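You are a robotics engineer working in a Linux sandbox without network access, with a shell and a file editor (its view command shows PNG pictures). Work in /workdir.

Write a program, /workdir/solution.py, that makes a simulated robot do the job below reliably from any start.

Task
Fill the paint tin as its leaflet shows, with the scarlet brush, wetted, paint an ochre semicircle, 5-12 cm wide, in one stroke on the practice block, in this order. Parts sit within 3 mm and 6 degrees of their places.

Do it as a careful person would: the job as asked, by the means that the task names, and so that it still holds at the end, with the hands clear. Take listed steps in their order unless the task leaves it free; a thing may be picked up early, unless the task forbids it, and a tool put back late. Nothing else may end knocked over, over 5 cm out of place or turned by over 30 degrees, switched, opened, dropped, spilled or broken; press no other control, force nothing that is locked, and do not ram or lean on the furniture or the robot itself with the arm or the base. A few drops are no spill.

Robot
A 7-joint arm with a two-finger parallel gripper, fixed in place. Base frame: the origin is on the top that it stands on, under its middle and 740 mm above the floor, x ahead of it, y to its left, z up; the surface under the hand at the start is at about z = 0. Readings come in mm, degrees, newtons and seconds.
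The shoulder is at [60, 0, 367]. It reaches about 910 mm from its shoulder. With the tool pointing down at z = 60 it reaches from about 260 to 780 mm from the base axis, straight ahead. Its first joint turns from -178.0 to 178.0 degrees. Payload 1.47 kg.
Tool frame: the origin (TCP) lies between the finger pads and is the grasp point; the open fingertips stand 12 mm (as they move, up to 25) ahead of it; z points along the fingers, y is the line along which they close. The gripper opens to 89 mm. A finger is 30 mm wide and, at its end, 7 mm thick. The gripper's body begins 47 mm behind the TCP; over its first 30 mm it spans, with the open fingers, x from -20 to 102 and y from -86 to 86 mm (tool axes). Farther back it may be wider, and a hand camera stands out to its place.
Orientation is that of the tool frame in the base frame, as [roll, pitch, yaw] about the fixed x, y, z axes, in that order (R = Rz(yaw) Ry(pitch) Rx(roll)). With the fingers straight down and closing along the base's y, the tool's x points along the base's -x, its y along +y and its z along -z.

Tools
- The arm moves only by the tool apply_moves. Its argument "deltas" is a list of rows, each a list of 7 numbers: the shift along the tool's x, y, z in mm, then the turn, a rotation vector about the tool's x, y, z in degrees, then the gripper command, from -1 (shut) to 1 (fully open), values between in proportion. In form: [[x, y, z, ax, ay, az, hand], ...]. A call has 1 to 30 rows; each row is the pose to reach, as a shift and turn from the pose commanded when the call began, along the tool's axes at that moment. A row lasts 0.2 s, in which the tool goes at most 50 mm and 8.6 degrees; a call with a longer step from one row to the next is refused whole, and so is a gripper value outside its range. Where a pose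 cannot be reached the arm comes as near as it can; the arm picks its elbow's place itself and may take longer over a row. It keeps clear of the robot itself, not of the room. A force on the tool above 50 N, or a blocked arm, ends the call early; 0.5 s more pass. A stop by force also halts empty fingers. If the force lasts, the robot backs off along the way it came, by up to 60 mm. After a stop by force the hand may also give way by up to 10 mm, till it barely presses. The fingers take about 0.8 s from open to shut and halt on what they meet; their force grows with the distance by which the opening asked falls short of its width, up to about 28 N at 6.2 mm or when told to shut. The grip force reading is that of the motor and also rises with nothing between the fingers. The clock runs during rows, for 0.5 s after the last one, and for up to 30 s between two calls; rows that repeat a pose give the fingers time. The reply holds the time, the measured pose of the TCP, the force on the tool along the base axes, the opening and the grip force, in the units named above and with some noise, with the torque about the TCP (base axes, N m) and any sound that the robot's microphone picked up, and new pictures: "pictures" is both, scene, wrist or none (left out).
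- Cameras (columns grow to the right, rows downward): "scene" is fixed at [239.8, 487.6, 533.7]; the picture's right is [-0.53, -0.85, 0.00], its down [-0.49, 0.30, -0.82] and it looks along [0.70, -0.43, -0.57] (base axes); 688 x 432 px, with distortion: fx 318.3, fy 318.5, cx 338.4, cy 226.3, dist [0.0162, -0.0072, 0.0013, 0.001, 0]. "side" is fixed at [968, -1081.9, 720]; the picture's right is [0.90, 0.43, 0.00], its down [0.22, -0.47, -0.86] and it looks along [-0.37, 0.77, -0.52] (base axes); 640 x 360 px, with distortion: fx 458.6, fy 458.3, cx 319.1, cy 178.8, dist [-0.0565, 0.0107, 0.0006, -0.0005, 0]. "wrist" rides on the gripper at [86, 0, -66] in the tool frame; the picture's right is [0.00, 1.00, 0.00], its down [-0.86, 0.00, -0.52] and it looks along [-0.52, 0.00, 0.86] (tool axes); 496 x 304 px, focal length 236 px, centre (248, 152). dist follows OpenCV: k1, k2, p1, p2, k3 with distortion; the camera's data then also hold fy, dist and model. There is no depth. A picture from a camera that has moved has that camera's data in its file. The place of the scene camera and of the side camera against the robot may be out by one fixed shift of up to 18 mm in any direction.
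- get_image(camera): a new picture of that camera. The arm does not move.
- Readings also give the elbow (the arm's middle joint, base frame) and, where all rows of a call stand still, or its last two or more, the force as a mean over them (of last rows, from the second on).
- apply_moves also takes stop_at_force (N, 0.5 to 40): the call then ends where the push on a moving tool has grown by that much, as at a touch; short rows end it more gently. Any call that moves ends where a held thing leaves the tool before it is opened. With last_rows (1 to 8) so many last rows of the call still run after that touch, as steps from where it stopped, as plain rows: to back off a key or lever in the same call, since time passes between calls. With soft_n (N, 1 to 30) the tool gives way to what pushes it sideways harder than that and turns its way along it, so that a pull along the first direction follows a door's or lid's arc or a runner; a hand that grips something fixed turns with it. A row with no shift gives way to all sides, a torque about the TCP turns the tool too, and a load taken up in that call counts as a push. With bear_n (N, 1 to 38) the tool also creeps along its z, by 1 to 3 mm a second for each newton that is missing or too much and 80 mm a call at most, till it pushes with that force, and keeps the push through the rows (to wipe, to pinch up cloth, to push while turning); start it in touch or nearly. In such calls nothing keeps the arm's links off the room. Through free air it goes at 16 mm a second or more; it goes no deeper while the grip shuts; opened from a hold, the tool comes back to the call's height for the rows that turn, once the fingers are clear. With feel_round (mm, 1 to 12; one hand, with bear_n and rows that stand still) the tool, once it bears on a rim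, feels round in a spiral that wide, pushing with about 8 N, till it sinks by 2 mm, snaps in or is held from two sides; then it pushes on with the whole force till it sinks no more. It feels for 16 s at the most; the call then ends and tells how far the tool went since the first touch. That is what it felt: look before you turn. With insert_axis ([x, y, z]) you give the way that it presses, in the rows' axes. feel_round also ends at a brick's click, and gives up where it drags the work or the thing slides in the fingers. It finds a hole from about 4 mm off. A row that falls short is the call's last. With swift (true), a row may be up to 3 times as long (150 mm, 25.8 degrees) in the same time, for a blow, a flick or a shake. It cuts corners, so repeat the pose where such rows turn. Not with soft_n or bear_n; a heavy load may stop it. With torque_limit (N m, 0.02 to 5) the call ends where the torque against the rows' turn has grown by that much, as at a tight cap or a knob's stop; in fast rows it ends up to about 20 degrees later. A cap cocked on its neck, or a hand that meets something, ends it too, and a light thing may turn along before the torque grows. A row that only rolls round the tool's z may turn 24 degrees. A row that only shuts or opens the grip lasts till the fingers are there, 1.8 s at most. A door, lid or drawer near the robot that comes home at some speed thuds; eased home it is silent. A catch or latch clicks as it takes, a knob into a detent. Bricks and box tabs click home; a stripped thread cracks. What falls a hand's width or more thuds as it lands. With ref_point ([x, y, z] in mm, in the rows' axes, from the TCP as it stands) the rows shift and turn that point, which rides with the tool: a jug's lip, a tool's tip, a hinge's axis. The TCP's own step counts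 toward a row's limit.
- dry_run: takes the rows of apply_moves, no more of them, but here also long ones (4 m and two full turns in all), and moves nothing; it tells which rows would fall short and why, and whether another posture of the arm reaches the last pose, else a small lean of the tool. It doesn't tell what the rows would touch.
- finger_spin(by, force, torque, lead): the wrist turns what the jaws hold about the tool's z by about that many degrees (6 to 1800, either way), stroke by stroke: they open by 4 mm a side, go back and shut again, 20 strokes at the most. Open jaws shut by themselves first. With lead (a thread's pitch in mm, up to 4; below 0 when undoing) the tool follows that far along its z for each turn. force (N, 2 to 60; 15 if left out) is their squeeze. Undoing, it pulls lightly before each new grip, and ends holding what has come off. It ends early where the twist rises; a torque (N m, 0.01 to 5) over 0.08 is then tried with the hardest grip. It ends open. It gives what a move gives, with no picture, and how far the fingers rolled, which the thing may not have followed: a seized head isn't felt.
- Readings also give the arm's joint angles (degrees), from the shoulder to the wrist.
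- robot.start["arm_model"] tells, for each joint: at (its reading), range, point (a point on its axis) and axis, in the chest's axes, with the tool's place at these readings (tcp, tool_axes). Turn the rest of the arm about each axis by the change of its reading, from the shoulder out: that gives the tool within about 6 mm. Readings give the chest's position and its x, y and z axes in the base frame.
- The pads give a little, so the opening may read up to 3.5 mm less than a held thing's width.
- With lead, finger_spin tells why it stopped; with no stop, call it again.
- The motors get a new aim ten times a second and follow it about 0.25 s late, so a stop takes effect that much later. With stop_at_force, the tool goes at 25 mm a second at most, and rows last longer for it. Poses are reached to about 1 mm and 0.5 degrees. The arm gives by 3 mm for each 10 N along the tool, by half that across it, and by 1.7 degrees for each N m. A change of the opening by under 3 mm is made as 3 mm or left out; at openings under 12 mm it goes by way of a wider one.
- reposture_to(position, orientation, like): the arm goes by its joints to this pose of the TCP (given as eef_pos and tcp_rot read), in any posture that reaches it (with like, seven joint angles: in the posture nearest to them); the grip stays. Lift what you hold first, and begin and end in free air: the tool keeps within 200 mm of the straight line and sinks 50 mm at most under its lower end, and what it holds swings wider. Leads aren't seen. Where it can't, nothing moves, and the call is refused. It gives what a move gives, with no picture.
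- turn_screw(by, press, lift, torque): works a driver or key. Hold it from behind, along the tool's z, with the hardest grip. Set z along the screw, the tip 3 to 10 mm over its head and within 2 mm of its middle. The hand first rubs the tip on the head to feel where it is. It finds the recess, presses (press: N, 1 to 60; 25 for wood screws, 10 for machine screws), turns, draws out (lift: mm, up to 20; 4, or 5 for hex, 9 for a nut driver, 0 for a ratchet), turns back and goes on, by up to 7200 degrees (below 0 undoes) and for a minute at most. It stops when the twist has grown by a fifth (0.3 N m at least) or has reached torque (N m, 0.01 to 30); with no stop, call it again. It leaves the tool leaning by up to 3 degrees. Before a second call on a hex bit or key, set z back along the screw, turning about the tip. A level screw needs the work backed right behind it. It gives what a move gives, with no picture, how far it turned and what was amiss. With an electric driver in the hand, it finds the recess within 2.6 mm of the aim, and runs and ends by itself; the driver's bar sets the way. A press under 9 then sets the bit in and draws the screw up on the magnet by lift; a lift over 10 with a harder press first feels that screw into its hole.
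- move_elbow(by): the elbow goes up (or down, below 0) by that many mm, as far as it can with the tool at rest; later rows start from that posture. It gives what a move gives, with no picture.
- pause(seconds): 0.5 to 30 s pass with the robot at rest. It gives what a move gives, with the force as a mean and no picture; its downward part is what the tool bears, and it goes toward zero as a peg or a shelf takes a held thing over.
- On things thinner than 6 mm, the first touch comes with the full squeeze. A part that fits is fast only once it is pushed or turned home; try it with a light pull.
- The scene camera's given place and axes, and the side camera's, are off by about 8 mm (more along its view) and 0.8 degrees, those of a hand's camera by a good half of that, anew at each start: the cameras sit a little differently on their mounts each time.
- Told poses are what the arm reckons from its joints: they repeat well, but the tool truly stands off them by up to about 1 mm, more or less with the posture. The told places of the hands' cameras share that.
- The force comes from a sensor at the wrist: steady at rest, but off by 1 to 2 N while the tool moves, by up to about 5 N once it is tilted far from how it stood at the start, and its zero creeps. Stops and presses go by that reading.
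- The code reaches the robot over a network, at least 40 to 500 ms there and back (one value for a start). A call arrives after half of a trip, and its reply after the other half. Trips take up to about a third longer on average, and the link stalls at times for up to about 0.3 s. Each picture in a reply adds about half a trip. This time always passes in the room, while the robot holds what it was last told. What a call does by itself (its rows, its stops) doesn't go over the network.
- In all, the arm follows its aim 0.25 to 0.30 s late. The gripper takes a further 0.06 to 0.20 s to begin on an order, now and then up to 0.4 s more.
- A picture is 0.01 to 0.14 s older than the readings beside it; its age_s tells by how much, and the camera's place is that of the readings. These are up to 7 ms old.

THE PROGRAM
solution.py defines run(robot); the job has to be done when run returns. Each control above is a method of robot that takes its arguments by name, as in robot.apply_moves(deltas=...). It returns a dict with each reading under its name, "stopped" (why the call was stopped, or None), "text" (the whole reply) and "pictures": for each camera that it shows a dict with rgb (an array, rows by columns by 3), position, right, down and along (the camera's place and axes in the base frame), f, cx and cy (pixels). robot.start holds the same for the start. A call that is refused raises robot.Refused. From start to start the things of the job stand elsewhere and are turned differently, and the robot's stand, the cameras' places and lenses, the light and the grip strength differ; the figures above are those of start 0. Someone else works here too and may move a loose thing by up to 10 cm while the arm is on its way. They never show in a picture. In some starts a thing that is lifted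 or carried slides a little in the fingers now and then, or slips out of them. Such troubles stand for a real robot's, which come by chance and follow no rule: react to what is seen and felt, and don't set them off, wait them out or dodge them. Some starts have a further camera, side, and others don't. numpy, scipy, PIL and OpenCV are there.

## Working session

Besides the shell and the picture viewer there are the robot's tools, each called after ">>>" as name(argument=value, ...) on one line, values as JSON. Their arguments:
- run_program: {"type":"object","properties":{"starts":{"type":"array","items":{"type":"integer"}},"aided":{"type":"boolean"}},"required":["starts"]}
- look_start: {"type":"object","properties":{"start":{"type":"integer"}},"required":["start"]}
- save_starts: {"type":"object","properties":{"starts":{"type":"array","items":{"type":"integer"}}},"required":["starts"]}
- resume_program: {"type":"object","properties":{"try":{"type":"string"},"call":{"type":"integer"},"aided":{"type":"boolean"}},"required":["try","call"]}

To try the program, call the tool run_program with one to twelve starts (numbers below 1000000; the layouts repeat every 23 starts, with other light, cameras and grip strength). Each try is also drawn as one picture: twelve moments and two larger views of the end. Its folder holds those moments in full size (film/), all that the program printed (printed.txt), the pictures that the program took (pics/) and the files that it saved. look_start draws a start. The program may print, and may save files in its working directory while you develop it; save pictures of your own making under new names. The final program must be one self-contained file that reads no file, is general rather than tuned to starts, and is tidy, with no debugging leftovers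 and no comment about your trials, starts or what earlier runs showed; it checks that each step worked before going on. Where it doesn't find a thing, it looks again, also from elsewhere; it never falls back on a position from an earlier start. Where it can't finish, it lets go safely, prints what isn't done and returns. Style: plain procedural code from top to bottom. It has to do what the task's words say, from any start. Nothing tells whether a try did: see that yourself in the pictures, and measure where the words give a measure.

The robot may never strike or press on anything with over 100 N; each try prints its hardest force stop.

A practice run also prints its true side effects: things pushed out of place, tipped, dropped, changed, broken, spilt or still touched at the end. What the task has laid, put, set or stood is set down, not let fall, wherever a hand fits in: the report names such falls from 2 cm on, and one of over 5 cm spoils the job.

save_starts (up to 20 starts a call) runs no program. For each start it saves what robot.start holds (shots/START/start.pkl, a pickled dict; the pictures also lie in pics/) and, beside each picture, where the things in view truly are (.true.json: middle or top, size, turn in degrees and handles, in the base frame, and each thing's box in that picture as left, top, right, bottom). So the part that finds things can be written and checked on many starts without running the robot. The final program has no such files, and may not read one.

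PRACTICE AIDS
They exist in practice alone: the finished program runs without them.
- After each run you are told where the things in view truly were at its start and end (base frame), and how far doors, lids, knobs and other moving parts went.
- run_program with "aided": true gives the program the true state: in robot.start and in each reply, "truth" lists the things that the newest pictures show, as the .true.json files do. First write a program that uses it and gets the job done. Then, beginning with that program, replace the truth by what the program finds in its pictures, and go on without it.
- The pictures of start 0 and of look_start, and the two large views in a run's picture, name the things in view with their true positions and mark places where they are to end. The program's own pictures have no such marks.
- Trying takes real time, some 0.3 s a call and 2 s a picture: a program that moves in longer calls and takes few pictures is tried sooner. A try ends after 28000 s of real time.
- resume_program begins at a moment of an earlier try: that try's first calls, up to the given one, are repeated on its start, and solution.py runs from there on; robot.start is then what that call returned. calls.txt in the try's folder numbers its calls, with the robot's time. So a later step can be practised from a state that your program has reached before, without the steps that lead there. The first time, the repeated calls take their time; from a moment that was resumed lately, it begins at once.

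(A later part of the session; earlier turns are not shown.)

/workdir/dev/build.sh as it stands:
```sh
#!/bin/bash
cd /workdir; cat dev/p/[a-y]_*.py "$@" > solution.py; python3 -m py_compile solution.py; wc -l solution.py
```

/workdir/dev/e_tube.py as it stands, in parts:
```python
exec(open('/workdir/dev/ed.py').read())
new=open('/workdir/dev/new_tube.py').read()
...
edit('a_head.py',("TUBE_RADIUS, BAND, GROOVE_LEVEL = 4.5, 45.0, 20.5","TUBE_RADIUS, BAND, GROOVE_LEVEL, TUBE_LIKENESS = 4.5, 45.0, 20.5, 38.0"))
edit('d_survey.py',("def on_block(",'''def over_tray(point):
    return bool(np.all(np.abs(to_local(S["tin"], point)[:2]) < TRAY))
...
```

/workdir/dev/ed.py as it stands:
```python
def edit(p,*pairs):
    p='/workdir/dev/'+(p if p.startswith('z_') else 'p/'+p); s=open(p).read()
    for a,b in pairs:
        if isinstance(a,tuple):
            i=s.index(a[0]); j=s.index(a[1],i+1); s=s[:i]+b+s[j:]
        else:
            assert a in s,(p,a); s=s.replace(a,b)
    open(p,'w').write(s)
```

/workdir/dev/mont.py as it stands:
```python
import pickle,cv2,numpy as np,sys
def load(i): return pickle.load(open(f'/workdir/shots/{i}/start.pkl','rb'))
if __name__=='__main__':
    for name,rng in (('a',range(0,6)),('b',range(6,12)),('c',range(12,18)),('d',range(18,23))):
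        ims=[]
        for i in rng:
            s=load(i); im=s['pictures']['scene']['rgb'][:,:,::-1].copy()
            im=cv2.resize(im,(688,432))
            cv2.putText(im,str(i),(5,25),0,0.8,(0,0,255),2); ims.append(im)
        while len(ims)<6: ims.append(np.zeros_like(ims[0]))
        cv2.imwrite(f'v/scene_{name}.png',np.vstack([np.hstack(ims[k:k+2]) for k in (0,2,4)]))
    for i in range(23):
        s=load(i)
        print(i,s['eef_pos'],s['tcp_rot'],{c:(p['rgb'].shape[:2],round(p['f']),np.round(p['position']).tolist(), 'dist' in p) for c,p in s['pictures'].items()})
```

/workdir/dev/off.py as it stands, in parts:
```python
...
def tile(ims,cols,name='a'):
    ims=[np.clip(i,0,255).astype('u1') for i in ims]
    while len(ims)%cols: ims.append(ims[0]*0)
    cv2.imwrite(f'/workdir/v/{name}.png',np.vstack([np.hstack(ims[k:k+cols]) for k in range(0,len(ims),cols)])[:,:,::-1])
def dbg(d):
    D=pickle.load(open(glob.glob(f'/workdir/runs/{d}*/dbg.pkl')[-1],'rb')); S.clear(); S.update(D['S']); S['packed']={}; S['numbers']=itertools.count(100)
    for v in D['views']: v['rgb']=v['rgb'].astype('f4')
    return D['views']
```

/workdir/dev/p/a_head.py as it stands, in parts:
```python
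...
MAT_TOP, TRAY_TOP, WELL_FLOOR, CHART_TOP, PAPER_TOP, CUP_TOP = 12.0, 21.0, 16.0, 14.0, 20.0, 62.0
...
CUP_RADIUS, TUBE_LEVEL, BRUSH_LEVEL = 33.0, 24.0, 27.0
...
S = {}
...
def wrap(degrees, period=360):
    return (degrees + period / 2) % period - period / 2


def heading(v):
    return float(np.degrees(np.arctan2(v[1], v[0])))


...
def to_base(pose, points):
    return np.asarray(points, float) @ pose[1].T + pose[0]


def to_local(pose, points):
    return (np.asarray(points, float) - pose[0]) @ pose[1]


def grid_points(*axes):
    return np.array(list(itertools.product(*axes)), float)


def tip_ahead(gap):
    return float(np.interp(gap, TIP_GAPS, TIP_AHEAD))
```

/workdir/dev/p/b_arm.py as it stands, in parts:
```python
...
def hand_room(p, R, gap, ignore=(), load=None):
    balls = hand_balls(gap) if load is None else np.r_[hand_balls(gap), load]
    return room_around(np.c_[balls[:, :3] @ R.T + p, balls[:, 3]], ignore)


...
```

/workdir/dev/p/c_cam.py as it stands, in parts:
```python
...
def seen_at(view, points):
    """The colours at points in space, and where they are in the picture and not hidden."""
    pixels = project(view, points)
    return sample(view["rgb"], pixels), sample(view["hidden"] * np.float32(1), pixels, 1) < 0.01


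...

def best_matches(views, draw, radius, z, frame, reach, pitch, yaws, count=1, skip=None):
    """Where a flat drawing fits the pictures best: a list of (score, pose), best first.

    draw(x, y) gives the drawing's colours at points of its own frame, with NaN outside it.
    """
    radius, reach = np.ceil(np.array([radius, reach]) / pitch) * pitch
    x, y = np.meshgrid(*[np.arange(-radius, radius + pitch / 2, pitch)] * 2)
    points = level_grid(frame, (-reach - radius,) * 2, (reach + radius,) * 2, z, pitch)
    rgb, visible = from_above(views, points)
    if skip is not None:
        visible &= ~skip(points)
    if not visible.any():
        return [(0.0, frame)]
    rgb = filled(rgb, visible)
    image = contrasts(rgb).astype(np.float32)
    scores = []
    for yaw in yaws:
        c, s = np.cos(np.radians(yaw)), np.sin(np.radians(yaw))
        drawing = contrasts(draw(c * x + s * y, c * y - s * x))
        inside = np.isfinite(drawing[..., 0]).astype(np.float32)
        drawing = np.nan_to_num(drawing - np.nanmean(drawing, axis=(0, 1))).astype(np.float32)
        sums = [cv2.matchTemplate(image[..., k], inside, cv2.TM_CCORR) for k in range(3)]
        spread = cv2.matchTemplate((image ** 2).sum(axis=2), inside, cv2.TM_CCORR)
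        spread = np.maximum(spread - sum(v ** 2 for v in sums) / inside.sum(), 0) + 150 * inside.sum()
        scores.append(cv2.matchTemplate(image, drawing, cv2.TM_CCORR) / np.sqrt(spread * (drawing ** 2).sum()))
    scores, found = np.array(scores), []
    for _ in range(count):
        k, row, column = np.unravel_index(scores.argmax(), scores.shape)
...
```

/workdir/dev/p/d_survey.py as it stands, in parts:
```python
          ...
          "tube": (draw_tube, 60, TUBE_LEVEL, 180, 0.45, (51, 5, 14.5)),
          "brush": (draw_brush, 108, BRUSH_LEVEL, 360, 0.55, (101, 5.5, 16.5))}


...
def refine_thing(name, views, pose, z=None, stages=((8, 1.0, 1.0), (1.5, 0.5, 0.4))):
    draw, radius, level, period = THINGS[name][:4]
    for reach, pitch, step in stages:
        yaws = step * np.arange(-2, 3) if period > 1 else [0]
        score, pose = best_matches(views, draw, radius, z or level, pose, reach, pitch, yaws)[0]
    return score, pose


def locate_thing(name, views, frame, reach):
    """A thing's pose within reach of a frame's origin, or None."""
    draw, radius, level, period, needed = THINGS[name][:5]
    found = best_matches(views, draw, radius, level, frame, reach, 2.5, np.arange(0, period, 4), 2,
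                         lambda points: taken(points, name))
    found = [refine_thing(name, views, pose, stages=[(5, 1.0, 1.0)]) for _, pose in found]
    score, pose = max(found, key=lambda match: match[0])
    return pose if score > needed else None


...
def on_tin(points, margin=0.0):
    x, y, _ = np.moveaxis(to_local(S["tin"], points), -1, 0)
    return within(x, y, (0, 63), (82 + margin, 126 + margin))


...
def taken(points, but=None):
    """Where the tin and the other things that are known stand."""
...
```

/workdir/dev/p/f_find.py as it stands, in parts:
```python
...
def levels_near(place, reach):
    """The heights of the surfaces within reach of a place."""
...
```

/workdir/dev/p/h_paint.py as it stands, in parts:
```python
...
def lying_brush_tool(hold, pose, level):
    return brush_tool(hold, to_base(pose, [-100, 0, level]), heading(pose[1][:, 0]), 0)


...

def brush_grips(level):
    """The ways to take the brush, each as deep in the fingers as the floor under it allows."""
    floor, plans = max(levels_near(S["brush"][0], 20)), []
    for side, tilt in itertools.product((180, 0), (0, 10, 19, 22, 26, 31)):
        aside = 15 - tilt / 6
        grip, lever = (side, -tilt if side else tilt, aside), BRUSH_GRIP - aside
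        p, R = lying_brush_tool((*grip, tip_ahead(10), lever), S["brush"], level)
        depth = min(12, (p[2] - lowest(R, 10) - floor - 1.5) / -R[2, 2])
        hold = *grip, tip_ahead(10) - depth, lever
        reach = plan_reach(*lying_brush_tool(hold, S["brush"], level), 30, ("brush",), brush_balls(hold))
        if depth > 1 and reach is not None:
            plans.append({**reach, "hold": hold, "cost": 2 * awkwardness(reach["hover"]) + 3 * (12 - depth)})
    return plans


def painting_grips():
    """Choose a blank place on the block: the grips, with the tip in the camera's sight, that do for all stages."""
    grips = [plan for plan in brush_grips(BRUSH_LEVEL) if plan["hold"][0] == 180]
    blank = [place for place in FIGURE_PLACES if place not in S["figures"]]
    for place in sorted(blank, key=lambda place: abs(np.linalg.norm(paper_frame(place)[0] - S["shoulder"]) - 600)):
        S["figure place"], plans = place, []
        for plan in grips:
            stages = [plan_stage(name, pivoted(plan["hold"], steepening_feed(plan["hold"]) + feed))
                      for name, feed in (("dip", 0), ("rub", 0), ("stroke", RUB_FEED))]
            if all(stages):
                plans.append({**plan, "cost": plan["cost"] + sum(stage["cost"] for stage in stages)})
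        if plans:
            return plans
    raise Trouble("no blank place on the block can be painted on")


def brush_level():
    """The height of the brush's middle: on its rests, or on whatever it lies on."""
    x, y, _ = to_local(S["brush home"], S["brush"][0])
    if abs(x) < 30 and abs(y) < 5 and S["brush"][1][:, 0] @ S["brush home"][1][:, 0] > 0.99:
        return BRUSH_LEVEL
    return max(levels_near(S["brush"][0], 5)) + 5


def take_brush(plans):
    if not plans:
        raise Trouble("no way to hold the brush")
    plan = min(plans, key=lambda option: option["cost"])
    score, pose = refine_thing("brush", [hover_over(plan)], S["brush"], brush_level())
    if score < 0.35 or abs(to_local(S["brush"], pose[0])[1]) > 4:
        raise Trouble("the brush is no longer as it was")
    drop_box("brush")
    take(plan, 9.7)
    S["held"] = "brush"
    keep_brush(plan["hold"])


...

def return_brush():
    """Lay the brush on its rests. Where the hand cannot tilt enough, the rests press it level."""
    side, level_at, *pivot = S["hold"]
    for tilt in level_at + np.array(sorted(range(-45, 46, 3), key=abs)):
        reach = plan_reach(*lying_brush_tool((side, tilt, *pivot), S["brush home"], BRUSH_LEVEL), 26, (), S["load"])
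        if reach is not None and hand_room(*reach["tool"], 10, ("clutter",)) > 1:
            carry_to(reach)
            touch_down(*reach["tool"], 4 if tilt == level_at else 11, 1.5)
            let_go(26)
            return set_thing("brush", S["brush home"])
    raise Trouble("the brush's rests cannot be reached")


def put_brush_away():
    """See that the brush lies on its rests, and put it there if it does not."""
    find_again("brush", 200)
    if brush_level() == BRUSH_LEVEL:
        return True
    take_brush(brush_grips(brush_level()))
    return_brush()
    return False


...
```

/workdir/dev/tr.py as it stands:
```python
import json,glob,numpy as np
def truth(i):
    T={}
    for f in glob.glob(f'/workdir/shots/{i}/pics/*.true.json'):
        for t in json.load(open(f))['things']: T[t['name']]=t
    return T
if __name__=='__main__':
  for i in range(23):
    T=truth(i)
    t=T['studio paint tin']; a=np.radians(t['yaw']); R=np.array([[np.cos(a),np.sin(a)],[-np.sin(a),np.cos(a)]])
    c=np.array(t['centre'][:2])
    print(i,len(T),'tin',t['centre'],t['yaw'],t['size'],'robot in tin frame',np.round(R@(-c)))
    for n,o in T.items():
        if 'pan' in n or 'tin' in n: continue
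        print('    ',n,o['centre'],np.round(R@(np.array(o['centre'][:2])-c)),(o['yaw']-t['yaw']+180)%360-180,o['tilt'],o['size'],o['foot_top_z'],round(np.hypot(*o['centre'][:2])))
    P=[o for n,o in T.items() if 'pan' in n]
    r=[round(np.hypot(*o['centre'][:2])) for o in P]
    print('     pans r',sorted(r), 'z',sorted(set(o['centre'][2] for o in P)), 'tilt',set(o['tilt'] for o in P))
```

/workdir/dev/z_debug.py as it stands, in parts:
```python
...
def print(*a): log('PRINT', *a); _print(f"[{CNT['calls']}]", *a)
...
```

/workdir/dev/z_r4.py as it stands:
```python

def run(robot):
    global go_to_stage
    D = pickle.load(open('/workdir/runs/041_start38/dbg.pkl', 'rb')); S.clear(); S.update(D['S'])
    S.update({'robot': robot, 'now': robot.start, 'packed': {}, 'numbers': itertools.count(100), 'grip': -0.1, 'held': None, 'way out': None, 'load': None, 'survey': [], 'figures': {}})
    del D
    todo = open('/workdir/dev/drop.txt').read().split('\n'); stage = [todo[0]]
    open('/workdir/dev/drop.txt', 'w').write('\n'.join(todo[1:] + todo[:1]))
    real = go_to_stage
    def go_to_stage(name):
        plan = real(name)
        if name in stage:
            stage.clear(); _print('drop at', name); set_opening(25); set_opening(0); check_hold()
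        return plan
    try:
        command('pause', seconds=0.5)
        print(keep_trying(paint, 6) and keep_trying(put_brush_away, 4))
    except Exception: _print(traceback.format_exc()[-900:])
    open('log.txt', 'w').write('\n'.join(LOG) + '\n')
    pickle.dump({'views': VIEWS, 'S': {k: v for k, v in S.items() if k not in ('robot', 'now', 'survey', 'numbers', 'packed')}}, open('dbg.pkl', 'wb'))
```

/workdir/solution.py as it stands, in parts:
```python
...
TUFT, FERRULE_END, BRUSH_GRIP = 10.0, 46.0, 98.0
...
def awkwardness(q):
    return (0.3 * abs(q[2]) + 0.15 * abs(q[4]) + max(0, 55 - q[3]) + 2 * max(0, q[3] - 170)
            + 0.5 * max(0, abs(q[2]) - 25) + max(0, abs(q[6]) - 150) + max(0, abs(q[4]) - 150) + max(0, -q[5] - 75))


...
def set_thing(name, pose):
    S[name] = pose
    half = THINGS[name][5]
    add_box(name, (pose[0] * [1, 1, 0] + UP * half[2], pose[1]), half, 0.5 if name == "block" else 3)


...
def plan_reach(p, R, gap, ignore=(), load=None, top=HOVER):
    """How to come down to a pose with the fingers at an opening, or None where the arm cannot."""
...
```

```bash
cd /workdir && cat > dev/t71.py <<'EOF'
exec(open('/workdir/dev/off.py').read())
B=pickle.load(open('/workdir/dev/brushes.pkl','rb'))
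real=contrasts
for k,(views,s) in B.items():
    S.clear(); S.update(s); S['packed']={}
    sv=[dict(v,rgb=v['rgb'].astype('f4')) for v in views[3:14] if v['pose'][0][2]>300]
    for w in [(1,1,1),(0.3,1,0.3),(0,1,0),(0.15,1,0.15)]:
        contrasts=lambda rgb: real(rgb)*np.float32(w)
        t=time.time()
        f=best_matches(sv,draw_brush,108,27,(S['tin'][0]*[1,1,0],S['tin'][1]),450,2.5,np.arange(0,360,4),4)
        out=[]
        for sc,pose in f:
            s2,p2=refine_thing('brush',sv,pose,stages=[(5,1.0,1.0)])
            out.append((round(sc,2),round(s2,2),np.round(to_local(S['tin'],p2[0])[:2]).astype(int).tolist(),round(wrap(heading(p2[1][:,0])-heading(S['tin'][1][:,0])))))
        print(k,w,out,round(time.time()-t))
    contrasts=real
EOF
python3 dev/t71.py
```

```text
058_start38 (1, 1, 1) [(0.53, 0.58, [6, -226], 109), (0.4, 0.42, [-327, -180], 176), (0.4, 0.42, [-275, -367], -40), (0.38, 0.41, [-41, -370], -28)] 4
058_start38 (0.3, 1, 0.3) [(0.72, 0.77, [6, -226], 109), (0.46, 0.49, [-19, -153], -71), (0.45, 0.44, [-405, -45], 88), (0.42, 0.43, [-285, -88], -2)] 4
058_start38 (0, 1, 0) [(0.76, 0.81, [6, -226], 109), (0.49, 0.52, [-19, -153], -71), (0.47, 0.47, [-405, -45], 88), (0.46, 0.45, [7, 312], 170)] 4
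058_start38 (0.15, 1, 0.15) [(0.75, 0.8, [6, -226], 109), (0.48, 0.51, [-19, -153], -71), (0.47, 0.46, [-405, -45], 88), (0.44, 0.49, [227, 244], 164)] 4
059_start38 (1, 1, 1) [(0.65, 0.69, [-65, 129], 109), (0.42, 0.42, [-407, -130], 176), (0.41, 0.43, [-327, -180], 176), (0.38, 0.4, [-268, -368], -40)] 4
059_start38 (0.3, 1, 0.3) [(0.77, 0.82, [-64, 128], 109), (0.49, 0.47, [28, -82], 0), (0.41, 0.4, [-284, -89], -3), (0.4, 0.4, [-3, 29], -2)] 4
059_start38 (0, 1, 0) [(0.78, 0.84, [-64, 128], 109), (0.54, 0.52, [34, -84], 0), (0.46, 0.44, [-285, -91], -4), (0.44, 0.46, [-198, 283], 116)] 4
059_start38 (0.15, 1, 0.15) [(0.78, 0.83, [-64, 128], 109), (0.53, 0.5, [34, -84], 0), (0.44, 0.43, [-285, -91], -4), (0.43, 0.45, [-198, 283], 116)] 4
060_start38 (1, 1, 1) [(0.52, 0.59, [271, 27], -170), (0.41, 0.41, [-334, -165], 176), (0.4, 0.45, [195, 14], 10), (0.38, 0.41, [-45, -370], -28)] 4
060_start38 (0.3, 1, 0.3) [(0.68, 0.79, [227, 19], 10), (0.42, 0.42, [-334, -165], 176), (0.42, 0.4, [17, -84], 0), (0.41, 0.48, [303, 33], -169)] 4
060_start38 (0, 1, 0) [(0.73, 0.85, [227, 19], 10), (0.47, 0.46, [17, -84], 0), (0.45, 0.43, [-279, -91], -4), (0.44, 0.44, [22, 313], -10)] 4
060_start38 (0.15, 1, 0.15) [(0.71, 0.83, [227, 19], 10), (0.46, 0.44, [17, -84], 0), (0.44, 0.42, [-278, -90], -4), (0.43, 0.44, [-452, 130], -180)] 4
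```

```bash
cd /workdir && cp dev/p/d_survey.py dev/d_survey_v2.txt && cp dev/p/c_cam.py dev/c_cam_v2.txt && cp dev/p/h_paint.py dev/h_paint_v4.txt && python3 - <<'EOF'
exec(open('/workdir/dev/ed.py').read())
edit('c_cam.py',
 ("def best_matches(views, draw, radius, z, frame, reach, pitch, yaws, count=1, skip=None):","def best_matches(views, draw, radius, z, frame, reach, pitch, yaws, count=1, skip=None, weights=1):"),
 ("    draw(x, y) gives the drawing's colours at points of its own frame, with NaN outside it.\n","    draw(x, y) gives the drawing's colours at points of its own frame, with NaN outside it. The weights\n    are those of brightness, redness and yellowness.\n"),
 ("    image = contrasts(rgb).astype(np.float32)\n","    image = (contrasts(rgb) * weights).astype(np.float32)\n"),
 ("        drawing = contrasts(draw(c * x + s * y, c * y - s * x))\n","        drawing = contrasts(draw(c * x + s * y, c * y - s * x)) * weights\n"))
edit('d_survey.py',
 ('''          "brush": (draw_brush, 108, BRUSH_LEVEL, 360, 0.55, (101, 5.5, 16.5))}
''','''          "brush": (draw_brush, 108, BRUSH_LEVEL, 360, 0.6, (101, 5.5, 16.5))}

# The brush is told mainly by its red, which shows on any ground, and so it is also looked for on other things.
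WEIGHTS = {"brush": (0.3, 1, 0.3)}
'''),
 ("        score, pose = best_matches(views, draw, radius, z or level, pose, reach, pitch, yaws)[0]\n",
  "        score, pose = best_matches(views, draw, radius, z or level, pose, reach, pitch, yaws,\n                                   weights=WEIGHTS.get(name, 1))[0]\n"),
 ("                         lambda points: taken(points, name))\n","                         None if name in WEIGHTS else lambda points: taken(points, name), WEIGHTS.get(name, 1))\n"))
edit('h_paint.py',
 (("def brush_level():","def take_brush("),'''def brush_on_rests():
    x, y, _ = to_local(S["brush home"], S["brush"][0])
    return abs(x) < 30 and abs(y) < 5 and S["brush"][1][:, 0] @ S["brush home"][1][:, 0] > 0.99


def brush_level():
    """The height of the brush's middle: on its rests, or on the highest things under its two halves."""
    if brush_on_rests():
        return BRUSH_LEVEL
    along = range(-95, 96, 10)
    points = to_base(S["brush"], grid_points(along, (0,), (0,)))
    floor = {x: TRAY_TOP if on_tin(point) else levels_near(point, 0)[0] for x, point in zip(along, points)}
    return 5 + max(np.interp(0, (a, b), (floor[a], floor[b])) for a in along for b in along if a < 0 < b)


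'''),
 ("    if brush_level() == BRUSH_LEVEL:\n        return True","    if brush_on_rests():\n        return True"))
EOF
cat > dev/t72.py <<'EOF'
exec(open('/workdir/dev/off.py').read())
import os
runs=[d for d in sorted(glob.glob('/workdir/runs/0[34]*_start*')) if os.path.exists(d+'/dbg.pkl') and d.split('/')[-1][:3] in ('031','035','039','040','041','044')]
for d in runs:
    n=d.split('/')[-1]
    try: views=dbg(n)
    except Exception as e: print(n,e); continue
    home=S['brush home']
    sv=[v for v in views[6:26] if v['pose'][0][2]>290]
    WEIGHTS['brush']=(0.3,1,0.3)
    f=best_matches(sv,draw_brush,108,27,(S['tin'][0]*[1,1,0],S['tin'][1]),450,2.5,np.arange(0,360,4),2,None,WEIGHTS['brush'])
    out=[]
    for sc,pose in f:
        s2,p2=refine_thing('brush',sv,pose,stages=[(5,1.0,1.0)])
        out.append((round(s2,2),np.round(to_local(home,p2[0])[:2]).astype(int).tolist(),round(wrap(heading(p2[1][:,0])-heading(home[1][:,0])))))
    close=[]
    for v in views[20:]:
        pts=to_base(home,grid_points((-80,0,60),(0,),(27,)))
        if np.linalg.norm(v['pose'][0]-pts[1])<230 and seen_at(v,pts[:2])[1].all() and abs(to_local(home,v['pose'][0])[1])<30:
            WEIGHTS['brush']=1; a=refine_thing('brush',[v],home)
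            WEIGHTS['brush']=(0.3,1,0.3); b=refine_thing('brush',[v],home)
            if a[0]>0.35: close.append(f"{a[0]:.2f}/{b[0]:.2f} {to_local(a[1],b[1][0])[:2]} {wrap(heading(a[1][1][:,0])-heading(b[1][1][:,0])):.1f}")
    print(n,len(sv),out,close[-3:],flush=True)
    del views
EOF
timeout 570 python3 dev/t72.py
```

```text
031_start23 11 [(0.82, [-2, 0], 0), (0.42, [-260, 81], -176)] ['0.79/0.87 [ 0.5 -0. ] 0.0', '0.58/0.75 [ 0.5 -0. ] 0.0', '0.77/0.87 [ 0.5 -0. ] 0.4']
031_start25 11 [(0.83, [-1, 0], 0), (0.45, [-163, 194], 84)] ['0.79/0.86 [-0.5 -0. ] 0.0', '0.55/0.74 [6.5 0. ] 0.0', '0.75/0.85 [0. 0.] 0.0']
031_start26 11 [(0.84, [-1, 0], 0), (0.46, [-523, -419], 180)] ['0.80/0.89 [0. 0.] 0.0', '0.68/0.83 [ 0.5 -0. ] 0.0', '0.75/0.87 [0. 0.] 0.0']
031_start28 10 [(0.83, [-1, 0], 0), (0.41, [-263, 72], -176)] ['0.81/0.87 [0. 0.] 0.0', '0.70/0.82 [4. 0.] 0.0', '0.76/0.87 [0.5 0. ] 0.0']
031_start29 12 [(0.84, [0, 0], 0), (0.42, [-266, 81], -176)] ['0.81/0.89 [0. 0.] 0.0', '0.70/0.83 [ 1. -0.] 0.0', '0.75/0.86 [0. 0.] 0.0']
031_start39 9 [(0.84, [1, 0], 1), (0.46, [-8, 191], 92)] ['0.80/0.87 [ 0.5 -0. ] 0.0', '0.67/0.81 [3. 0.] 0.0', '0.76/0.86 [ 0.5 -0. ] -0.4']
035_start24 10 [(0.81, [0, -1], 1), (0.43, [-240, 219], -4)] ['0.79/0.86 [-0.5 -0. ] 0.0', '0.54/0.75 [6.5 0. ] 0.0', '0.76/0.86 [0.5 0. ] 0.0']
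035_start30 10 [(0.81, [1, 0], 1), (0.42, [-260, 79], -176)] ['0.80/0.85 [0. 0.] 0.0', '0.52/0.69 [0. 0.] 0.0', '0.75/0.84 [0. 0.] 0.0']
035_start31 12 [(0.83, [0, -1], 1), (0.45, [-584, -225], -56)] ['0.80/0.88 [0. 0.] 0.0', '0.69/0.83 [1.5 0. ] 0.0', '0.76/0.87 [0. 0.] 0.0']
035_start32 10 [(0.84, [-1, 0], 0), (0.47, [-49, 192], 88)] ['0.80/0.89 [0. 0.] 0.0', '0.69/0.83 [1.5 0. ] 0.0', '0.76/0.88 [0.5 0. ] 0.0']
035_start34 12 [(0.83, [-1, 0], 0), (0.45, [-477, 198], 84)] ['0.81/0.88 [0. 0.] 0.0', '0.68/0.81 [1.5 0. ] 0.0', '0.76/0.87 [0.5 0. ] 0.0']
035_start35 13 [(0.83, [1, 1], 0), (0.5, [172, -118], 1)] ['0.80/0.87 [-0.   0.5] 0.0', '0.77/0.86 [0. 0.] 0.4']
035_start36 11 [(0.84, [0, 0], 0), (0.41, [-265, 80], -176)] ['0.79/0.87 [0. 0.] 0.0', '0.67/0.82 [ 3. -0.] 0.0', '0.77/0.87 [ 0.5 -0. ] 0.0']
035_start38 10 [(0.84, [0, 0], 0), (0.47, [-577, -427], 0)] []
039_start33 10 [(0.82, [0, 0], 0), (0.46, [28, 198], 96)] ['0.67/0.73 [-1.5 -0. ] 0.0', '0.60/0.79 [4. 0.] 0.0', '0.75/0.85 [0.5 0. ] -0.4']
039_start37 11 [(0.84, [0, 0], 0), (0.47, [-727, 37], -180)] ['0.79/0.86 [0. 0.] 0.0', '0.58/0.75 [11.  0.] 0.0', '0.75/0.85 [0. 0.] 0.0']
039_start38 10 [(0.84, [-1, 0], 0), (0.48, [-577, -428], 0)] []
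039_start40 12 [(0.84, [0, 1], 0), (0.45, [174, -114], 0)] ['0.79/0.86 [0. 0.] 0.0', '0.59/0.75 [6. 0.] -0.4', '0.75/0.85 [ 0.5 -0. ] 0.0']
039_start42 10 [(0.82, [0, 0], 0), (0.41, [-265, 80], -176)] ['0.70/0.81 [0.5 0. ] 0.0', '0.76/0.85 [0. 0.] 0.2']
039_start45 11 [(0.8, [-1, 0], 0), (0.35, [-665, -37], 180)] ['0.56/0.75 [ 6. -0.] 0.0', '0.75/0.85 [0.01 0.01] -0.2']
040_start38 11 [(0.84, [-1, 0], 0), (0.48, [-577, -427], 0)] []
040_start41 11 [(0.79, [0, 0], 0), (0.45, [-345, -263], 0)] ['0.50/0.70 [ 3. -0.] 0.0', '0.79/0.86 [ 0.5 -0. ] 0.0']
040_start43 11 [(0.81, [-1, 0], 0), (0.46, [-577, -420], 0)] ['0.79/0.86 [-0.5  0. ] 0.0', '0.73/0.83 [0.5 0. ] 0.0', '0.77/0.85 [0. 0.] 0.0']
040_start44 11 [(0.83, [-1, 0], 0), (0.41, [-263, 80], -176)] ['0.78/0.87 [0. 0.] 0.0', '0.68/0.81 [ 1.5 -0. ] 0.0', '0.75/0.85 [0. 0.] 0.0']
041_start27 10 [(0.83, [-1, -1], 0), (0.47, [-727, 60], 180)] ['0.65/0.72 [-1.5  0. ] 0.0', '0.69/0.84 [0. 0.] 0.0', '0.75/0.86 [0. 0.] 0.0']
041_start38 10 [(0.84, [-1, 0], 0), (0.47, [-579, -427], 0)] ['0.79/0.88 [0. 0.] 0.0', '0.71/0.83 [ 1. -0.] 0.0', '0.76/0.86 [0. 0.] 0.0']
044_start47 10 [(0.82, [-1, 0], 0), (0.44, [-373, -318], 179)] ['0.51/0.72 [0. 0.] 0.0', '0.76/0.86 [-0.   -0.01] 0.2']
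044_start52 11 [(0.84, [0, 0], 0), (0.41, [-265, 80], -176)] ['0.79/0.88 [-0.   0.5] 0.0', '0.70/0.83 [ 1. -0.] 0.0', '0.74/0.86 [0. 0.] 0.0']
```

```bash
cd /workdir && python3 - <<'EOF'
exec(open('/workdir/dev/ed.py').read())
edit('h_paint.py',("    if score < 0.35 or abs(to_local(S[\"brush\"]","    if score < 0.45 or abs(to_local(S[\"brush\"]"))
EOF
printf "rub\nstroke" > dev/drop.txt; dev/build.sh dev/z_debug.py dev/z_r4.py
```

```text
2343 solution.py
```

>>> resume_program(try="041_start38", call=448, aided=true)

```text
start 38: the program ran to its end; ended at 1128 s after 136 calls; force stops 0; side effects: none; picture: runs/061_start38/film.png
truly, at the start (base frame, mm): studio paint tin middle [241.0, 354.0, 17.0], turned -89.0 degrees; lemon yellow whole pan middle [259.0, 739.0, 18.0], turned 170.0 degrees; yellow ochre whole pan middle [254.0, 499.0, 18.0], turned 24.0 degrees; orange whole pan middle [339.0, 518.0, 18.0], turned 148.0 degrees; cadmium red whole pan middle [342.0, 737.0, 18.0], turned -51.0 degrees; rose whole pan middle [219.0, 699.0, 18.0], turned 163.0 degrees; violet whole pan middle [148.0, 592.0, 14.0], turned -96.0 degrees; cobalt blue whole pan middle [279.0, 654.0, 18.0], turned 89.0 degrees; turquoise whole pan middle [46.0, 587.0, 6.0], turned -63.0 degrees; sap green whole pan middle [145.0, 440.0, 13.0], turned -75.0 degrees; burnt umber whole pan middle [81.0, 255.0, 6.0], turned -100.0 degrees; lamp black whole pan middle [172.0, 495.0, 18.0], turned 90.0 degrees; chinese white whole pan middle [421.0, 559.0, 18.0], turned -174.0 degrees; travel brush tube middle [389.0, 556.0, 24.0], turned -89.0 degrees; scarlet brush middle [335.0, 80.0, 27.0], turned 91.0 degrees; practice block middle [234.0, 149.0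, 16.0], turned -89.0 degrees
truly, at the end (base frame, mm): studio paint tin middle [242.0, 353.0, 17.0], turned -89.0 degrees; lemon yellow whole pan middle [277.0, 413.0, 22.0], turned 91.0 degrees; yellow ochre whole pan middle [278.0, 389.0, 22.0], turned 91.0 degrees; orange whole pan middle [278.0, 366.0, 22.0], turned 91.0 degrees; cadmium red whole pan middle [278.0, 341.0, 22.0], turned 91.0 degrees; rose whole pan middle [278.0, 317.0, 22.0], turned -89.0 degrees; violet whole pan middle [279.0, 293.0, 22.0], turned 91.0 degrees; cobalt blue whole pan middle [231.0, 412.0, 22.0], turned 90.0 degrees; turquoise whole pan middle [232.0, 388.0, 22.0], turned -90.0 degrees; sap green whole pan middle [232.0, 365.0, 22.0], turned 91.0 degrees; burnt umber whole pan middle [232.0, 341.0, 22.0], turned 91.0 degrees; lamp black whole pan middle [233.0, 317.0, 22.0], turned -89.0 degrees; chinese white whole pan middle [233.0, 293.0, 22.0], turned 90.0 degrees; travel brush tube middle [196.0, 352.0, 20.0], turned -89.0 degrees; scarlet brush middle [375.0, 423.0, 27.0], turned -125.0 degrees; practice block middle [234.0, 149.0, 16.0], turned -89.0 degrees
drop at rub
[37] Trying again: the thing slipped out of the fingers
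[95] Trying again: no way to hold the brush
[105] Trying again: no way to hold the brush
[114] Trying again: no way to hold the brush
[123] Trying again: no way to hold the brush
[132] Trying again: no way to hold the brush
[134] False
```

```bash
cd /workdir && python3 - <<'EOF'
exec(open('/workdir/dev/ed.py').read())
edit('h_paint.py',
 (('def brush_grips(level):','    for side, tilt in itertools.product((180, 0)'),'''def brush_grips():
    """The ways to take the brush, each as deep in the fingers as the floor under it allows."""
    level, plans = brush_level(), []
    floor = max(*levels_near(S["brush"][0], 20), 0 if brush_on_rests() else level - 5)
'''),
 ("brush_grips(BRUSH_LEVEL)","brush_grips()"),("brush_grips(brush_level())","brush_grips()"))
EOF
cat > dev/t73.py <<'EOF'
exec(open('/workdir/dev/off.py').read())
views=dbg('061'); del views
S['now']=load(15); 
print(to_local(S['tin'],S['brush'][0]), brush_level(), levels_near(S['brush'][0],20))
P=brush_grips(); print([(p['hold'],round(p['cost'])) for p in P])
p,R=lying_brush_tool((0,0,15,tip_ahead(10)-11.5,83),S['brush'],26)
print('deep grip room',hand_room(p,R,30,('brush','clutter')), 'without rim', hand_room(p,R,30,('brush','clutter','left rim')))
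EOF
python3 dev/t73.py
```

```text
[-67.85 133.32   0.02] 26.0 [12.0, 14.0]
[((180, 0, 15.0, np.float64(21.710000000000008), 83.0), 26), ((180, -10, 13.333333333333334, np.float64(21.949885159580667), 84.66666666666667), 33), ((180, -19, 11.833333333333334, np.float64(22.59869839126393), 86.16666666666667), 45), ((180, -22, 11.333333333333334, np.float64(22.91655789535737), 86.66666666666667), 49), ((180, -26, 10.666666666666668, np.float64(23.42940109212224), 87.33333333333333), 62), ((0, 0, 15.0, np.float64(21.710000000000008), 83.0), 26), ((0, 10, 13.333333333333334, np.float64(21.949885159580667), 84.66666666666667), 33), ((0, 19, 11.833333333333334, np.float64(22.59869839126393), 86.16666666666667), 45), ((0, 22, 11.333333333333334, np.float64(22.91655789535737), 86.66666666666667), 49), ((0, 26, 10.666666666666668, np.float64(23.42940109212224), 87.33333333333333), 62)]
deep grip room -3.160836929412911 without rim -0.09000000000000624
```

```bash
cd /workdir && printf "rub\nstroke" > dev/drop.txt; dev/build.sh dev/z_debug.py dev/z_r4.py
```

```text
2344 solution.py
```

>>> resume_program(try="041_start38", call=448, aided=true)

```text
start 38: the program ran to its end; ended at 1198 s after 160 calls; force stops 0; side effects: none; picture: runs/062_start38/film.png
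truly, at the start (base frame, mm): studio paint tin middle [241.0, 354.0, 17.0], turned -89.0 degrees; lemon yellow whole pan middle [259.0, 739.0, 18.0], turned 170.0 degrees; yellow ochre whole pan middle [254.0, 499.0, 18.0], turned 24.0 degrees; orange whole pan middle [339.0, 518.0, 18.0], turned 148.0 degrees; cadmium red whole pan middle [342.0, 737.0, 18.0], turned -51.0 degrees; rose whole pan middle [219.0, 699.0, 18.0], turned 163.0 degrees; violet whole pan middle [148.0, 592.0, 14.0], turned -96.0 degrees; cobalt blue whole pan middle [279.0, 654.0, 18.0], turned 89.0 degrees; turquoise whole pan middle [46.0, 587.0, 6.0], turned -63.0 degrees; sap green whole pan middle [145.0, 440.0, 13.0], turned -75.0 degrees; burnt umber whole pan middle [81.0, 255.0, 6.0], turned -100.0 degrees; lamp black whole pan middle [172.0, 495.0, 18.0], turned 90.0 degrees; chinese white whole pan middle [421.0, 559.0, 18.0], turned -174.0 degrees; travel brush tube middle [389.0, 556.0, 24.0], turned -89.0 degrees; scarlet brush middle [335.0, 80.0, 27.0], turned 91.0 degrees; practice block middle [234.0, 149.0, 16.0], turned -89.0 degrees
truly, at the end (base frame, mm): studio paint tin middle [242.0, 353.0, 17.0], turned -89.0 degrees; lemon yellow whole pan middle [277.0, 413.0, 22.0], turned 91.0 degrees; yellow ochre whole pan middle [277.0, 389.0, 22.0], turned 91.0 degrees; orange whole pan middle [278.0, 366.0, 22.0], turned 91.0 degrees; cadmium red whole pan middle [278.0, 341.0, 22.0], turned 91.0 degrees; rose whole pan middle [278.0, 317.0, 22.0], turned -89.0 degrees; violet whole pan middle [279.0, 293.0, 22.0], turned 91.0 degrees; cobalt blue whole pan middle [231.0, 412.0, 22.0], turned 90.0 degrees; turquoise whole pan middle [232.0, 388.0, 22.0], turned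 -90.0 degrees; sap green whole pan middle [232.0, 365.0, 22.0], turned 91.0 degrees; burnt umber whole pan middle [232.0, 341.0, 22.0], turned 91.0 degrees; lamp black whole pan middle [233.0, 317.0, 22.0], turned -89.0 degrees; chinese white whole pan middle [233.0, 293.0, 22.0], turned 90.0 degrees; travel brush tube middle [196.0, 352.0, 20.0], turned -89.0 degrees; scarlet brush middle [335.0, 79.0, 27.0], turned 90.0 degrees; practice block middle [234.0, 149.0, 16.0], turned -89.0 degrees
drop at rub
[37] Trying again: the thing slipped out of the fingers
[153] True
```

>>> resume_program(try="041_start38", call=448, aided=true)

```text
start 38: the program ran to its end; ended at 1063 s after 99 calls; force stops 0; side effects: none; picture: runs/063_start38/film.png
truly, at the start (base frame, mm): studio paint tin middle [241.0, 354.0, 17.0], turned -89.0 degrees; lemon yellow whole pan middle [259.0, 739.0, 18.0], turned 170.0 degrees; yellow ochre whole pan middle [254.0, 499.0, 18.0], turned 24.0 degrees; orange whole pan middle [339.0, 518.0, 18.0], turned 148.0 degrees; cadmium red whole pan middle [342.0, 737.0, 18.0], turned -51.0 degrees; rose whole pan middle [219.0, 699.0, 18.0], turned 163.0 degrees; violet whole pan middle [148.0, 592.0, 14.0], turned -96.0 degrees; cobalt blue whole pan middle [279.0, 654.0, 18.0], turned 89.0 degrees; turquoise whole pan middle [46.0, 587.0, 6.0], turned -63.0 degrees; sap green whole pan middle [145.0, 440.0, 13.0], turned -75.0 degrees; burnt umber whole pan middle [81.0, 255.0, 6.0], turned -100.0 degrees; lamp black whole pan middle [172.0, 495.0, 18.0], turned 90.0 degrees; chinese white whole pan middle [421.0, 559.0, 18.0], turned -174.0 degrees; travel brush tube middle [389.0, 556.0, 24.0], turned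 -89.0 degrees; scarlet brush middle [335.0, 80.0, 27.0], turned 91.0 degrees; practice block middle [234.0, 149.0, 16.0], turned -89.0 degrees
truly, at the end (base frame, mm): studio paint tin middle [242.0, 353.0, 17.0], turned -89.0 degrees; lemon yellow whole pan middle [277.0, 413.0, 22.0], turned 91.0 degrees; yellow ochre whole pan middle [277.0, 389.0, 22.0], turned 91.0 degrees; orange whole pan middle [278.0, 366.0, 22.0], turned 91.0 degrees; cadmium red whole pan middle [278.0, 341.0, 22.0], turned 91.0 degrees; rose whole pan middle [278.0, 317.0, 22.0], turned -89.0 degrees; violet whole pan middle [279.0, 293.0, 22.0], turned 91.0 degrees; cobalt blue whole pan middle [231.0, 412.0, 22.0], turned 90.0 degrees; turquoise whole pan middle [232.0, 388.0, 22.0], turned -90.0 degrees; sap green whole pan middle [232.0, 365.0, 22.0], turned 91.0 degrees; burnt umber whole pan middle [232.0, 341.0, 22.0], turned 91.0 degrees; lamp black whole pan middle [233.0, 317.0, 22.0], turned -89.0 degrees; chinese white whole pan middle [233.0, 293.0, 22.0], turned 90.0 degrees; travel brush tube middle [196.0, 352.0, 20.0], turned -89.0 degrees; scarlet brush middle [296.0, 140.0, 25.0], turned -153.0 degrees; practice block middle [234.0, 149.0, 16.0], turned -89.0 degrees
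drop at stroke
[48] Trying again: the thing slipped out of the fingers
[58] Trying again: no way to hold the brush
[67] Trying again: no way to hold the brush
[76] Trying again: no way to hold the brush
[85] Trying again: no way to hold the brush
[94] Trying again: no way to hold the brush
[96] False
```

```bash
cd /workdir && cat > dev/t73.py <<'EOF'
exec(open('/workdir/dev/off.py').read())
views=dbg('063')
tile([views[-1]['rgb'],views[-2]['rgb']],2)
del views
S['now']=load(15); 
print(to_local(S['tin'],S['brush'][0]), heading(S['brush'][1][:,0]), brush_level(), levels_near(S['brush'][0],20))
for k,b in S['boxes'].items():
    if 'rest' in k: print(k,to_local(S['brush'],b[0]),b[2])
for along in (98,110,120,130,85,75):
  for side in (0,180):
    p,R=lying_brush_tool((side,0,15,tip_ahead(10)-3.5,along-15),S['brush'],25)
    print(along,side,[round(hand_room(p,R,g,('brush','clutter')),1) for g in (30,22,18)])
EOF
python3 dev/t73.py
```

```text
[252.62  71.86   0.02] 117.7017671486117 22.42857142857143 [12.0, 20.0]
rest -35.5 [ 402.01 -293.71   12.5 ] [ 4.5 10.  12.5]
rest 35.5 [ 338.75 -261.48   12.5 ] [ 4.5 10.  12.5]
rest -31 [ -1.1  -19.86  14.  ] [ 6. 15. 14.]
rest 49 [-72.38  16.46  14.  ] [ 6. 15. 14.]
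98 0 [-6.3, -4.9, -3.9]
98 180 [-6.3, -4.9, -3.9]
110 0 [-5.5, -5.7, -5.0]
110 180 [-5.5, -5.7, -5.0]
120 0 [-3.3, -4.8, -3.1]
120 180 [-3.3, -4.8, -3.1]
130 0 [1.2, 1.0, 0.9]
130 180 [1.2, 1.0, 0.9]
85 0 [-5.3, -6.4, -5.7]
85 180 [-5.3, -6.4, -5.7]
75 0 [0.5, 2.3, 3.2]
75 180 [0.5, 2.3, 3.2]
```

View /workdir/v/a.png

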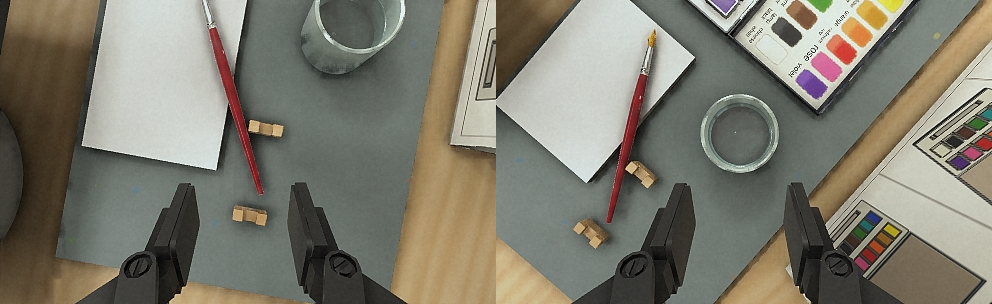

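```bash
cd /workdir && python3 - <<'EOF'
exec(open('/workdir/dev/ed.py').read())
edit('h_paint.py',
 (('def brush_grips():','        p, R = lying_brush_tool((*grip'),'''def brush_grips(places):
    """The ways to take the brush at distances from its tip, each as deep in the fingers as the floor allows."""
    level, plans = brush_level(), []
    for along, side, tilt in itertools.product(places, (180, 0), (0, 10, 19, 22, 26, 31)):
        floor = max(*levels_near(to_base(S["brush"], [along - 100, 0, 0]), 20), 0 if brush_on_rests() else level - 5)
        aside = 15 - tilt / 6
        grip, lever = (side, -tilt if side else tilt, aside), along - aside
'''),
 ('''            plans.append({**reach, "hold": hold, "cost": 2 * awkwardness(reach["hover"]) + 3 * (12 - depth)})
''','''            cost = 2 * awkwardness(reach["hover"]) + 3 * (12 - depth) + abs(along - BRUSH_GRIP)
            plans.append({**reach, "hold": hold, "cost": cost})
'''),
 ("in brush_grips() if plan","in brush_grips([BRUSH_GRIP]) if plan"),
 ("take_brush(brush_grips())","take_brush(brush_grips([BRUSH_GRIP, 72, 130]))"),
 ("on its rests, or on the highest things under its two halves.","on its rests, or on the highest things on both sides of its balance."),
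 ("max(np.interp(0, (a, b), (floor[a], floor[b])) for a in along for b in along if a < 0 < b)","max(np.interp(-10, (a, b), (floor[a], floor[b])) for a in along for b in along if a < -10 < b)"),
 (('def return_brush():','        if reach is not None and hand_room(*reach["tool"], 10'),'''def return_brush():
    """Lay the brush down with the fingers between its rests. Where the hand cannot tilt enough, they press it level."""
    side, level_at, *pivot = S["hold"]
    along = pivot[0] + pivot[2]
    home = to_base(S["brush home"], [np.clip(along, 93, 123) - along, 0, 0]), S["brush home"][1]
    for tilt in level_at + np.array(sorted(range(-45, 46, 3), key=abs)):
        reach = plan_reach(*lying_brush_tool((side, tilt, *pivot), home, BRUSH_LEVEL), 26, (), S["load"])
'''),
 ('return set_thing("brush", S["brush home"])','return set_thing("brush", home)'))
EOF
cat > dev/t73.py <<'EOF'
exec(open('/workdir/dev/off.py').read())
views=dbg('063'); del views
S['now']=load(15); 
print(brush_level())
P=brush_grips([98,72,130]); print([(np.round(p['hold'],1),round(p['cost'])) for p in P])
EOF
python3 dev/t73.py; printf "stroke\ndip" > dev/drop.txt; dev/build.sh dev/z_debug.py dev/z_r4.py; awk 'length>120' solution.py | head
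```

```text
21.857142857142858
[(array([180. ,   0. ,  15. ,  21.7,  57. ]), 52), (array([180. , -10. ,  13.3,  21.9,  58.7]), 66), (array([180. , -19. ,  11.8,  22.6,  60.2]), 69), (array([180. , -22. ,  11.3,  22.9,  60.7]), 71), (array([180. , -26. ,  10.7,  23.4,  61.3]), 72), (array([ 0. ,  0. , 15. , 21.7, 57. ]), 52), (array([ 0. , 10. , 13.3, 21.9, 58.7]), 66), (array([ 0. , 19. , 11.8, 22.6, 60.2]), 70), (array([ 0. , 22. , 11.3, 22.9, 60.7]), 77), (array([ 0. , 26. , 10.7, 23.4, 61.3]), 85)]
2347 solution.py
    VIEWS.append({**{k: x for k, x in v.items() if k != 'slopes'}, 'rgb': v['rgb'].astype('u1'), 'truth': dict(TR), 'call': CNT['calls'], 'tin': S.get('tin'), 'seated': set(S['seated'])}); v['n'] = len(VIEWS) - 1
hook('examine', lambda r, p: log('examine', tl(p), f'v{len(VIEWS)-1}', None if r is None else (r['colour'], round(tilt_of(r['pose'])), round(heading(r['pose'][1][:, 0]))), '' if r is None else nearest_truth(r['pose'][0])))
hook('check_pan', lambda r, pan, v: log('check_pan', pan['colour'], f"v{v['n']}", round(heading(pan['pose'][1][:, 0]), 1), nearest_truth(pan['pose'][0])))
hook('turning_plan', lambda r, pan: log('turning', pan['colour'], round(tilt_of(pan['pose'])), r and (np.round(r['grip'], 1).tolist(), r['laying tilt'], r['gap'], round(r['cost'], 1), r['hover'].round())))
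    if k.get('stop_at_force'): log('  down err(tool)', tool_pose()[1].T @ (tool_pose()[0] - p), 'rot', rotation_vector(R.T @ tool_pose()[1]) if R is not None else '', 'stopped' if r else '')
    b = brush_balls(S['hold']); want = unit(b[-1, :3] - b[0, :3]); d = min((tool[1].T @ (d * [k, k, 1]) for k in (1, -1)), key=lambda v: -abs(v @ want)); d = d * np.sign(d @ want)
    log('inhand', tag, 'mid', c, 'model', b[8, :3], 'angle', round(np.degrees(np.arctan(d[2] / d[0])), 1), 'model', round(np.degrees(np.arctan(want[2] / want[0])), 1), 'tip err', c - 100 * d - b[0, :3], opening())
hook('go_to_stage', lambda r, n: log('stage', n, r['yaw'], r['slope'], round(r['cost']), r['hover'].round(), np.round(S['hold'], 1).tolist()))
hook('run_rows', lambda r, poses, **k: k.get('stop_at_force', 0) >= 15 and log('rows', r, S['now']['wrist_force'], tool_pose()[0] - poses[-1][0]))
    cv2.imwrite('blk.png', seen_at(v, level_grid(S['block'], -BLOCK, BLOCK, PAPER_TOP, 0.5))[0][:, :, ::-1].astype('u1'))
```

>>> resume_program(try="041_start38", call=448, aided=true)

```text
start 38: the program ran to its end; ended at 1253 s after 180 calls; force stops 0; side effects: none; picture: runs/064_start38/film.png
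truly, at the start (base frame, mm): studio paint tin middle [241.0, 354.0, 17.0], turned -89.0 degrees; lemon yellow whole pan middle [259.0, 739.0, 18.0], turned 170.0 degrees; yellow ochre whole pan middle [254.0, 499.0, 18.0], turned 24.0 degrees; orange whole pan middle [339.0, 518.0, 18.0], turned 148.0 degrees; cadmium red whole pan middle [342.0, 737.0, 18.0], turned -51.0 degrees; rose whole pan middle [219.0, 699.0, 18.0], turned 163.0 degrees; violet whole pan middle [148.0, 592.0, 14.0], turned -96.0 degrees; cobalt blue whole pan middle [279.0, 654.0, 18.0], turned 89.0 degrees; turquoise whole pan middle [46.0, 587.0, 6.0], turned -63.0 degrees; sap green whole pan middle [145.0, 440.0, 13.0], turned -75.0 degrees; burnt umber whole pan middle [81.0, 255.0, 6.0], turned -100.0 degrees; lamp black whole pan middle [172.0, 495.0, 18.0], turned 90.0 degrees; chinese white whole pan middle [421.0, 559.0, 18.0], turned -174.0 degrees; travel brush tube middle [389.0, 556.0, 24.0], turned -89.0 degrees; scarlet brush middle [335.0, 80.0, 27.0], turned 91.0 degrees; practice block middle [234.0, 149.0, 16.0], turned -89.0 degrees
truly, at the end (base frame, mm): studio paint tin middle [242.0, 353.0, 17.0], turned -89.0 degrees; lemon yellow whole pan middle [277.0, 413.0, 22.0], turned 91.0 degrees; yellow ochre whole pan middle [277.0, 389.0, 22.0], turned 91.0 degrees; orange whole pan middle [278.0, 366.0, 22.0], turned 91.0 degrees; cadmium red whole pan middle [278.0, 341.0, 22.0], turned 91.0 degrees; rose whole pan middle [278.0, 317.0, 22.0], turned -89.0 degrees; violet whole pan middle [279.0, 293.0, 22.0], turned 91.0 degrees; cobalt blue whole pan middle [231.0, 412.0, 22.0], turned 90.0 degrees; turquoise whole pan middle [232.0, 388.0, 22.0], turned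 -90.0 degrees; sap green whole pan middle [232.0, 365.0, 22.0], turned 91.0 degrees; burnt umber whole pan middle [232.0, 341.0, 22.0], turned 91.0 degrees; lamp black whole pan middle [233.0, 317.0, 22.0], turned -89.0 degrees; chinese white whole pan middle [233.0, 293.0, 22.0], turned 90.0 degrees; travel brush tube middle [196.0, 352.0, 20.0], turned -89.0 degrees; scarlet brush middle [335.0, 79.0, 27.0], turned 91.0 degrees; practice block middle [234.0, 149.0, 16.0], turned -89.0 degrees
drop at stroke
[48] Trying again: the thing slipped out of the fingers
[172] True
```

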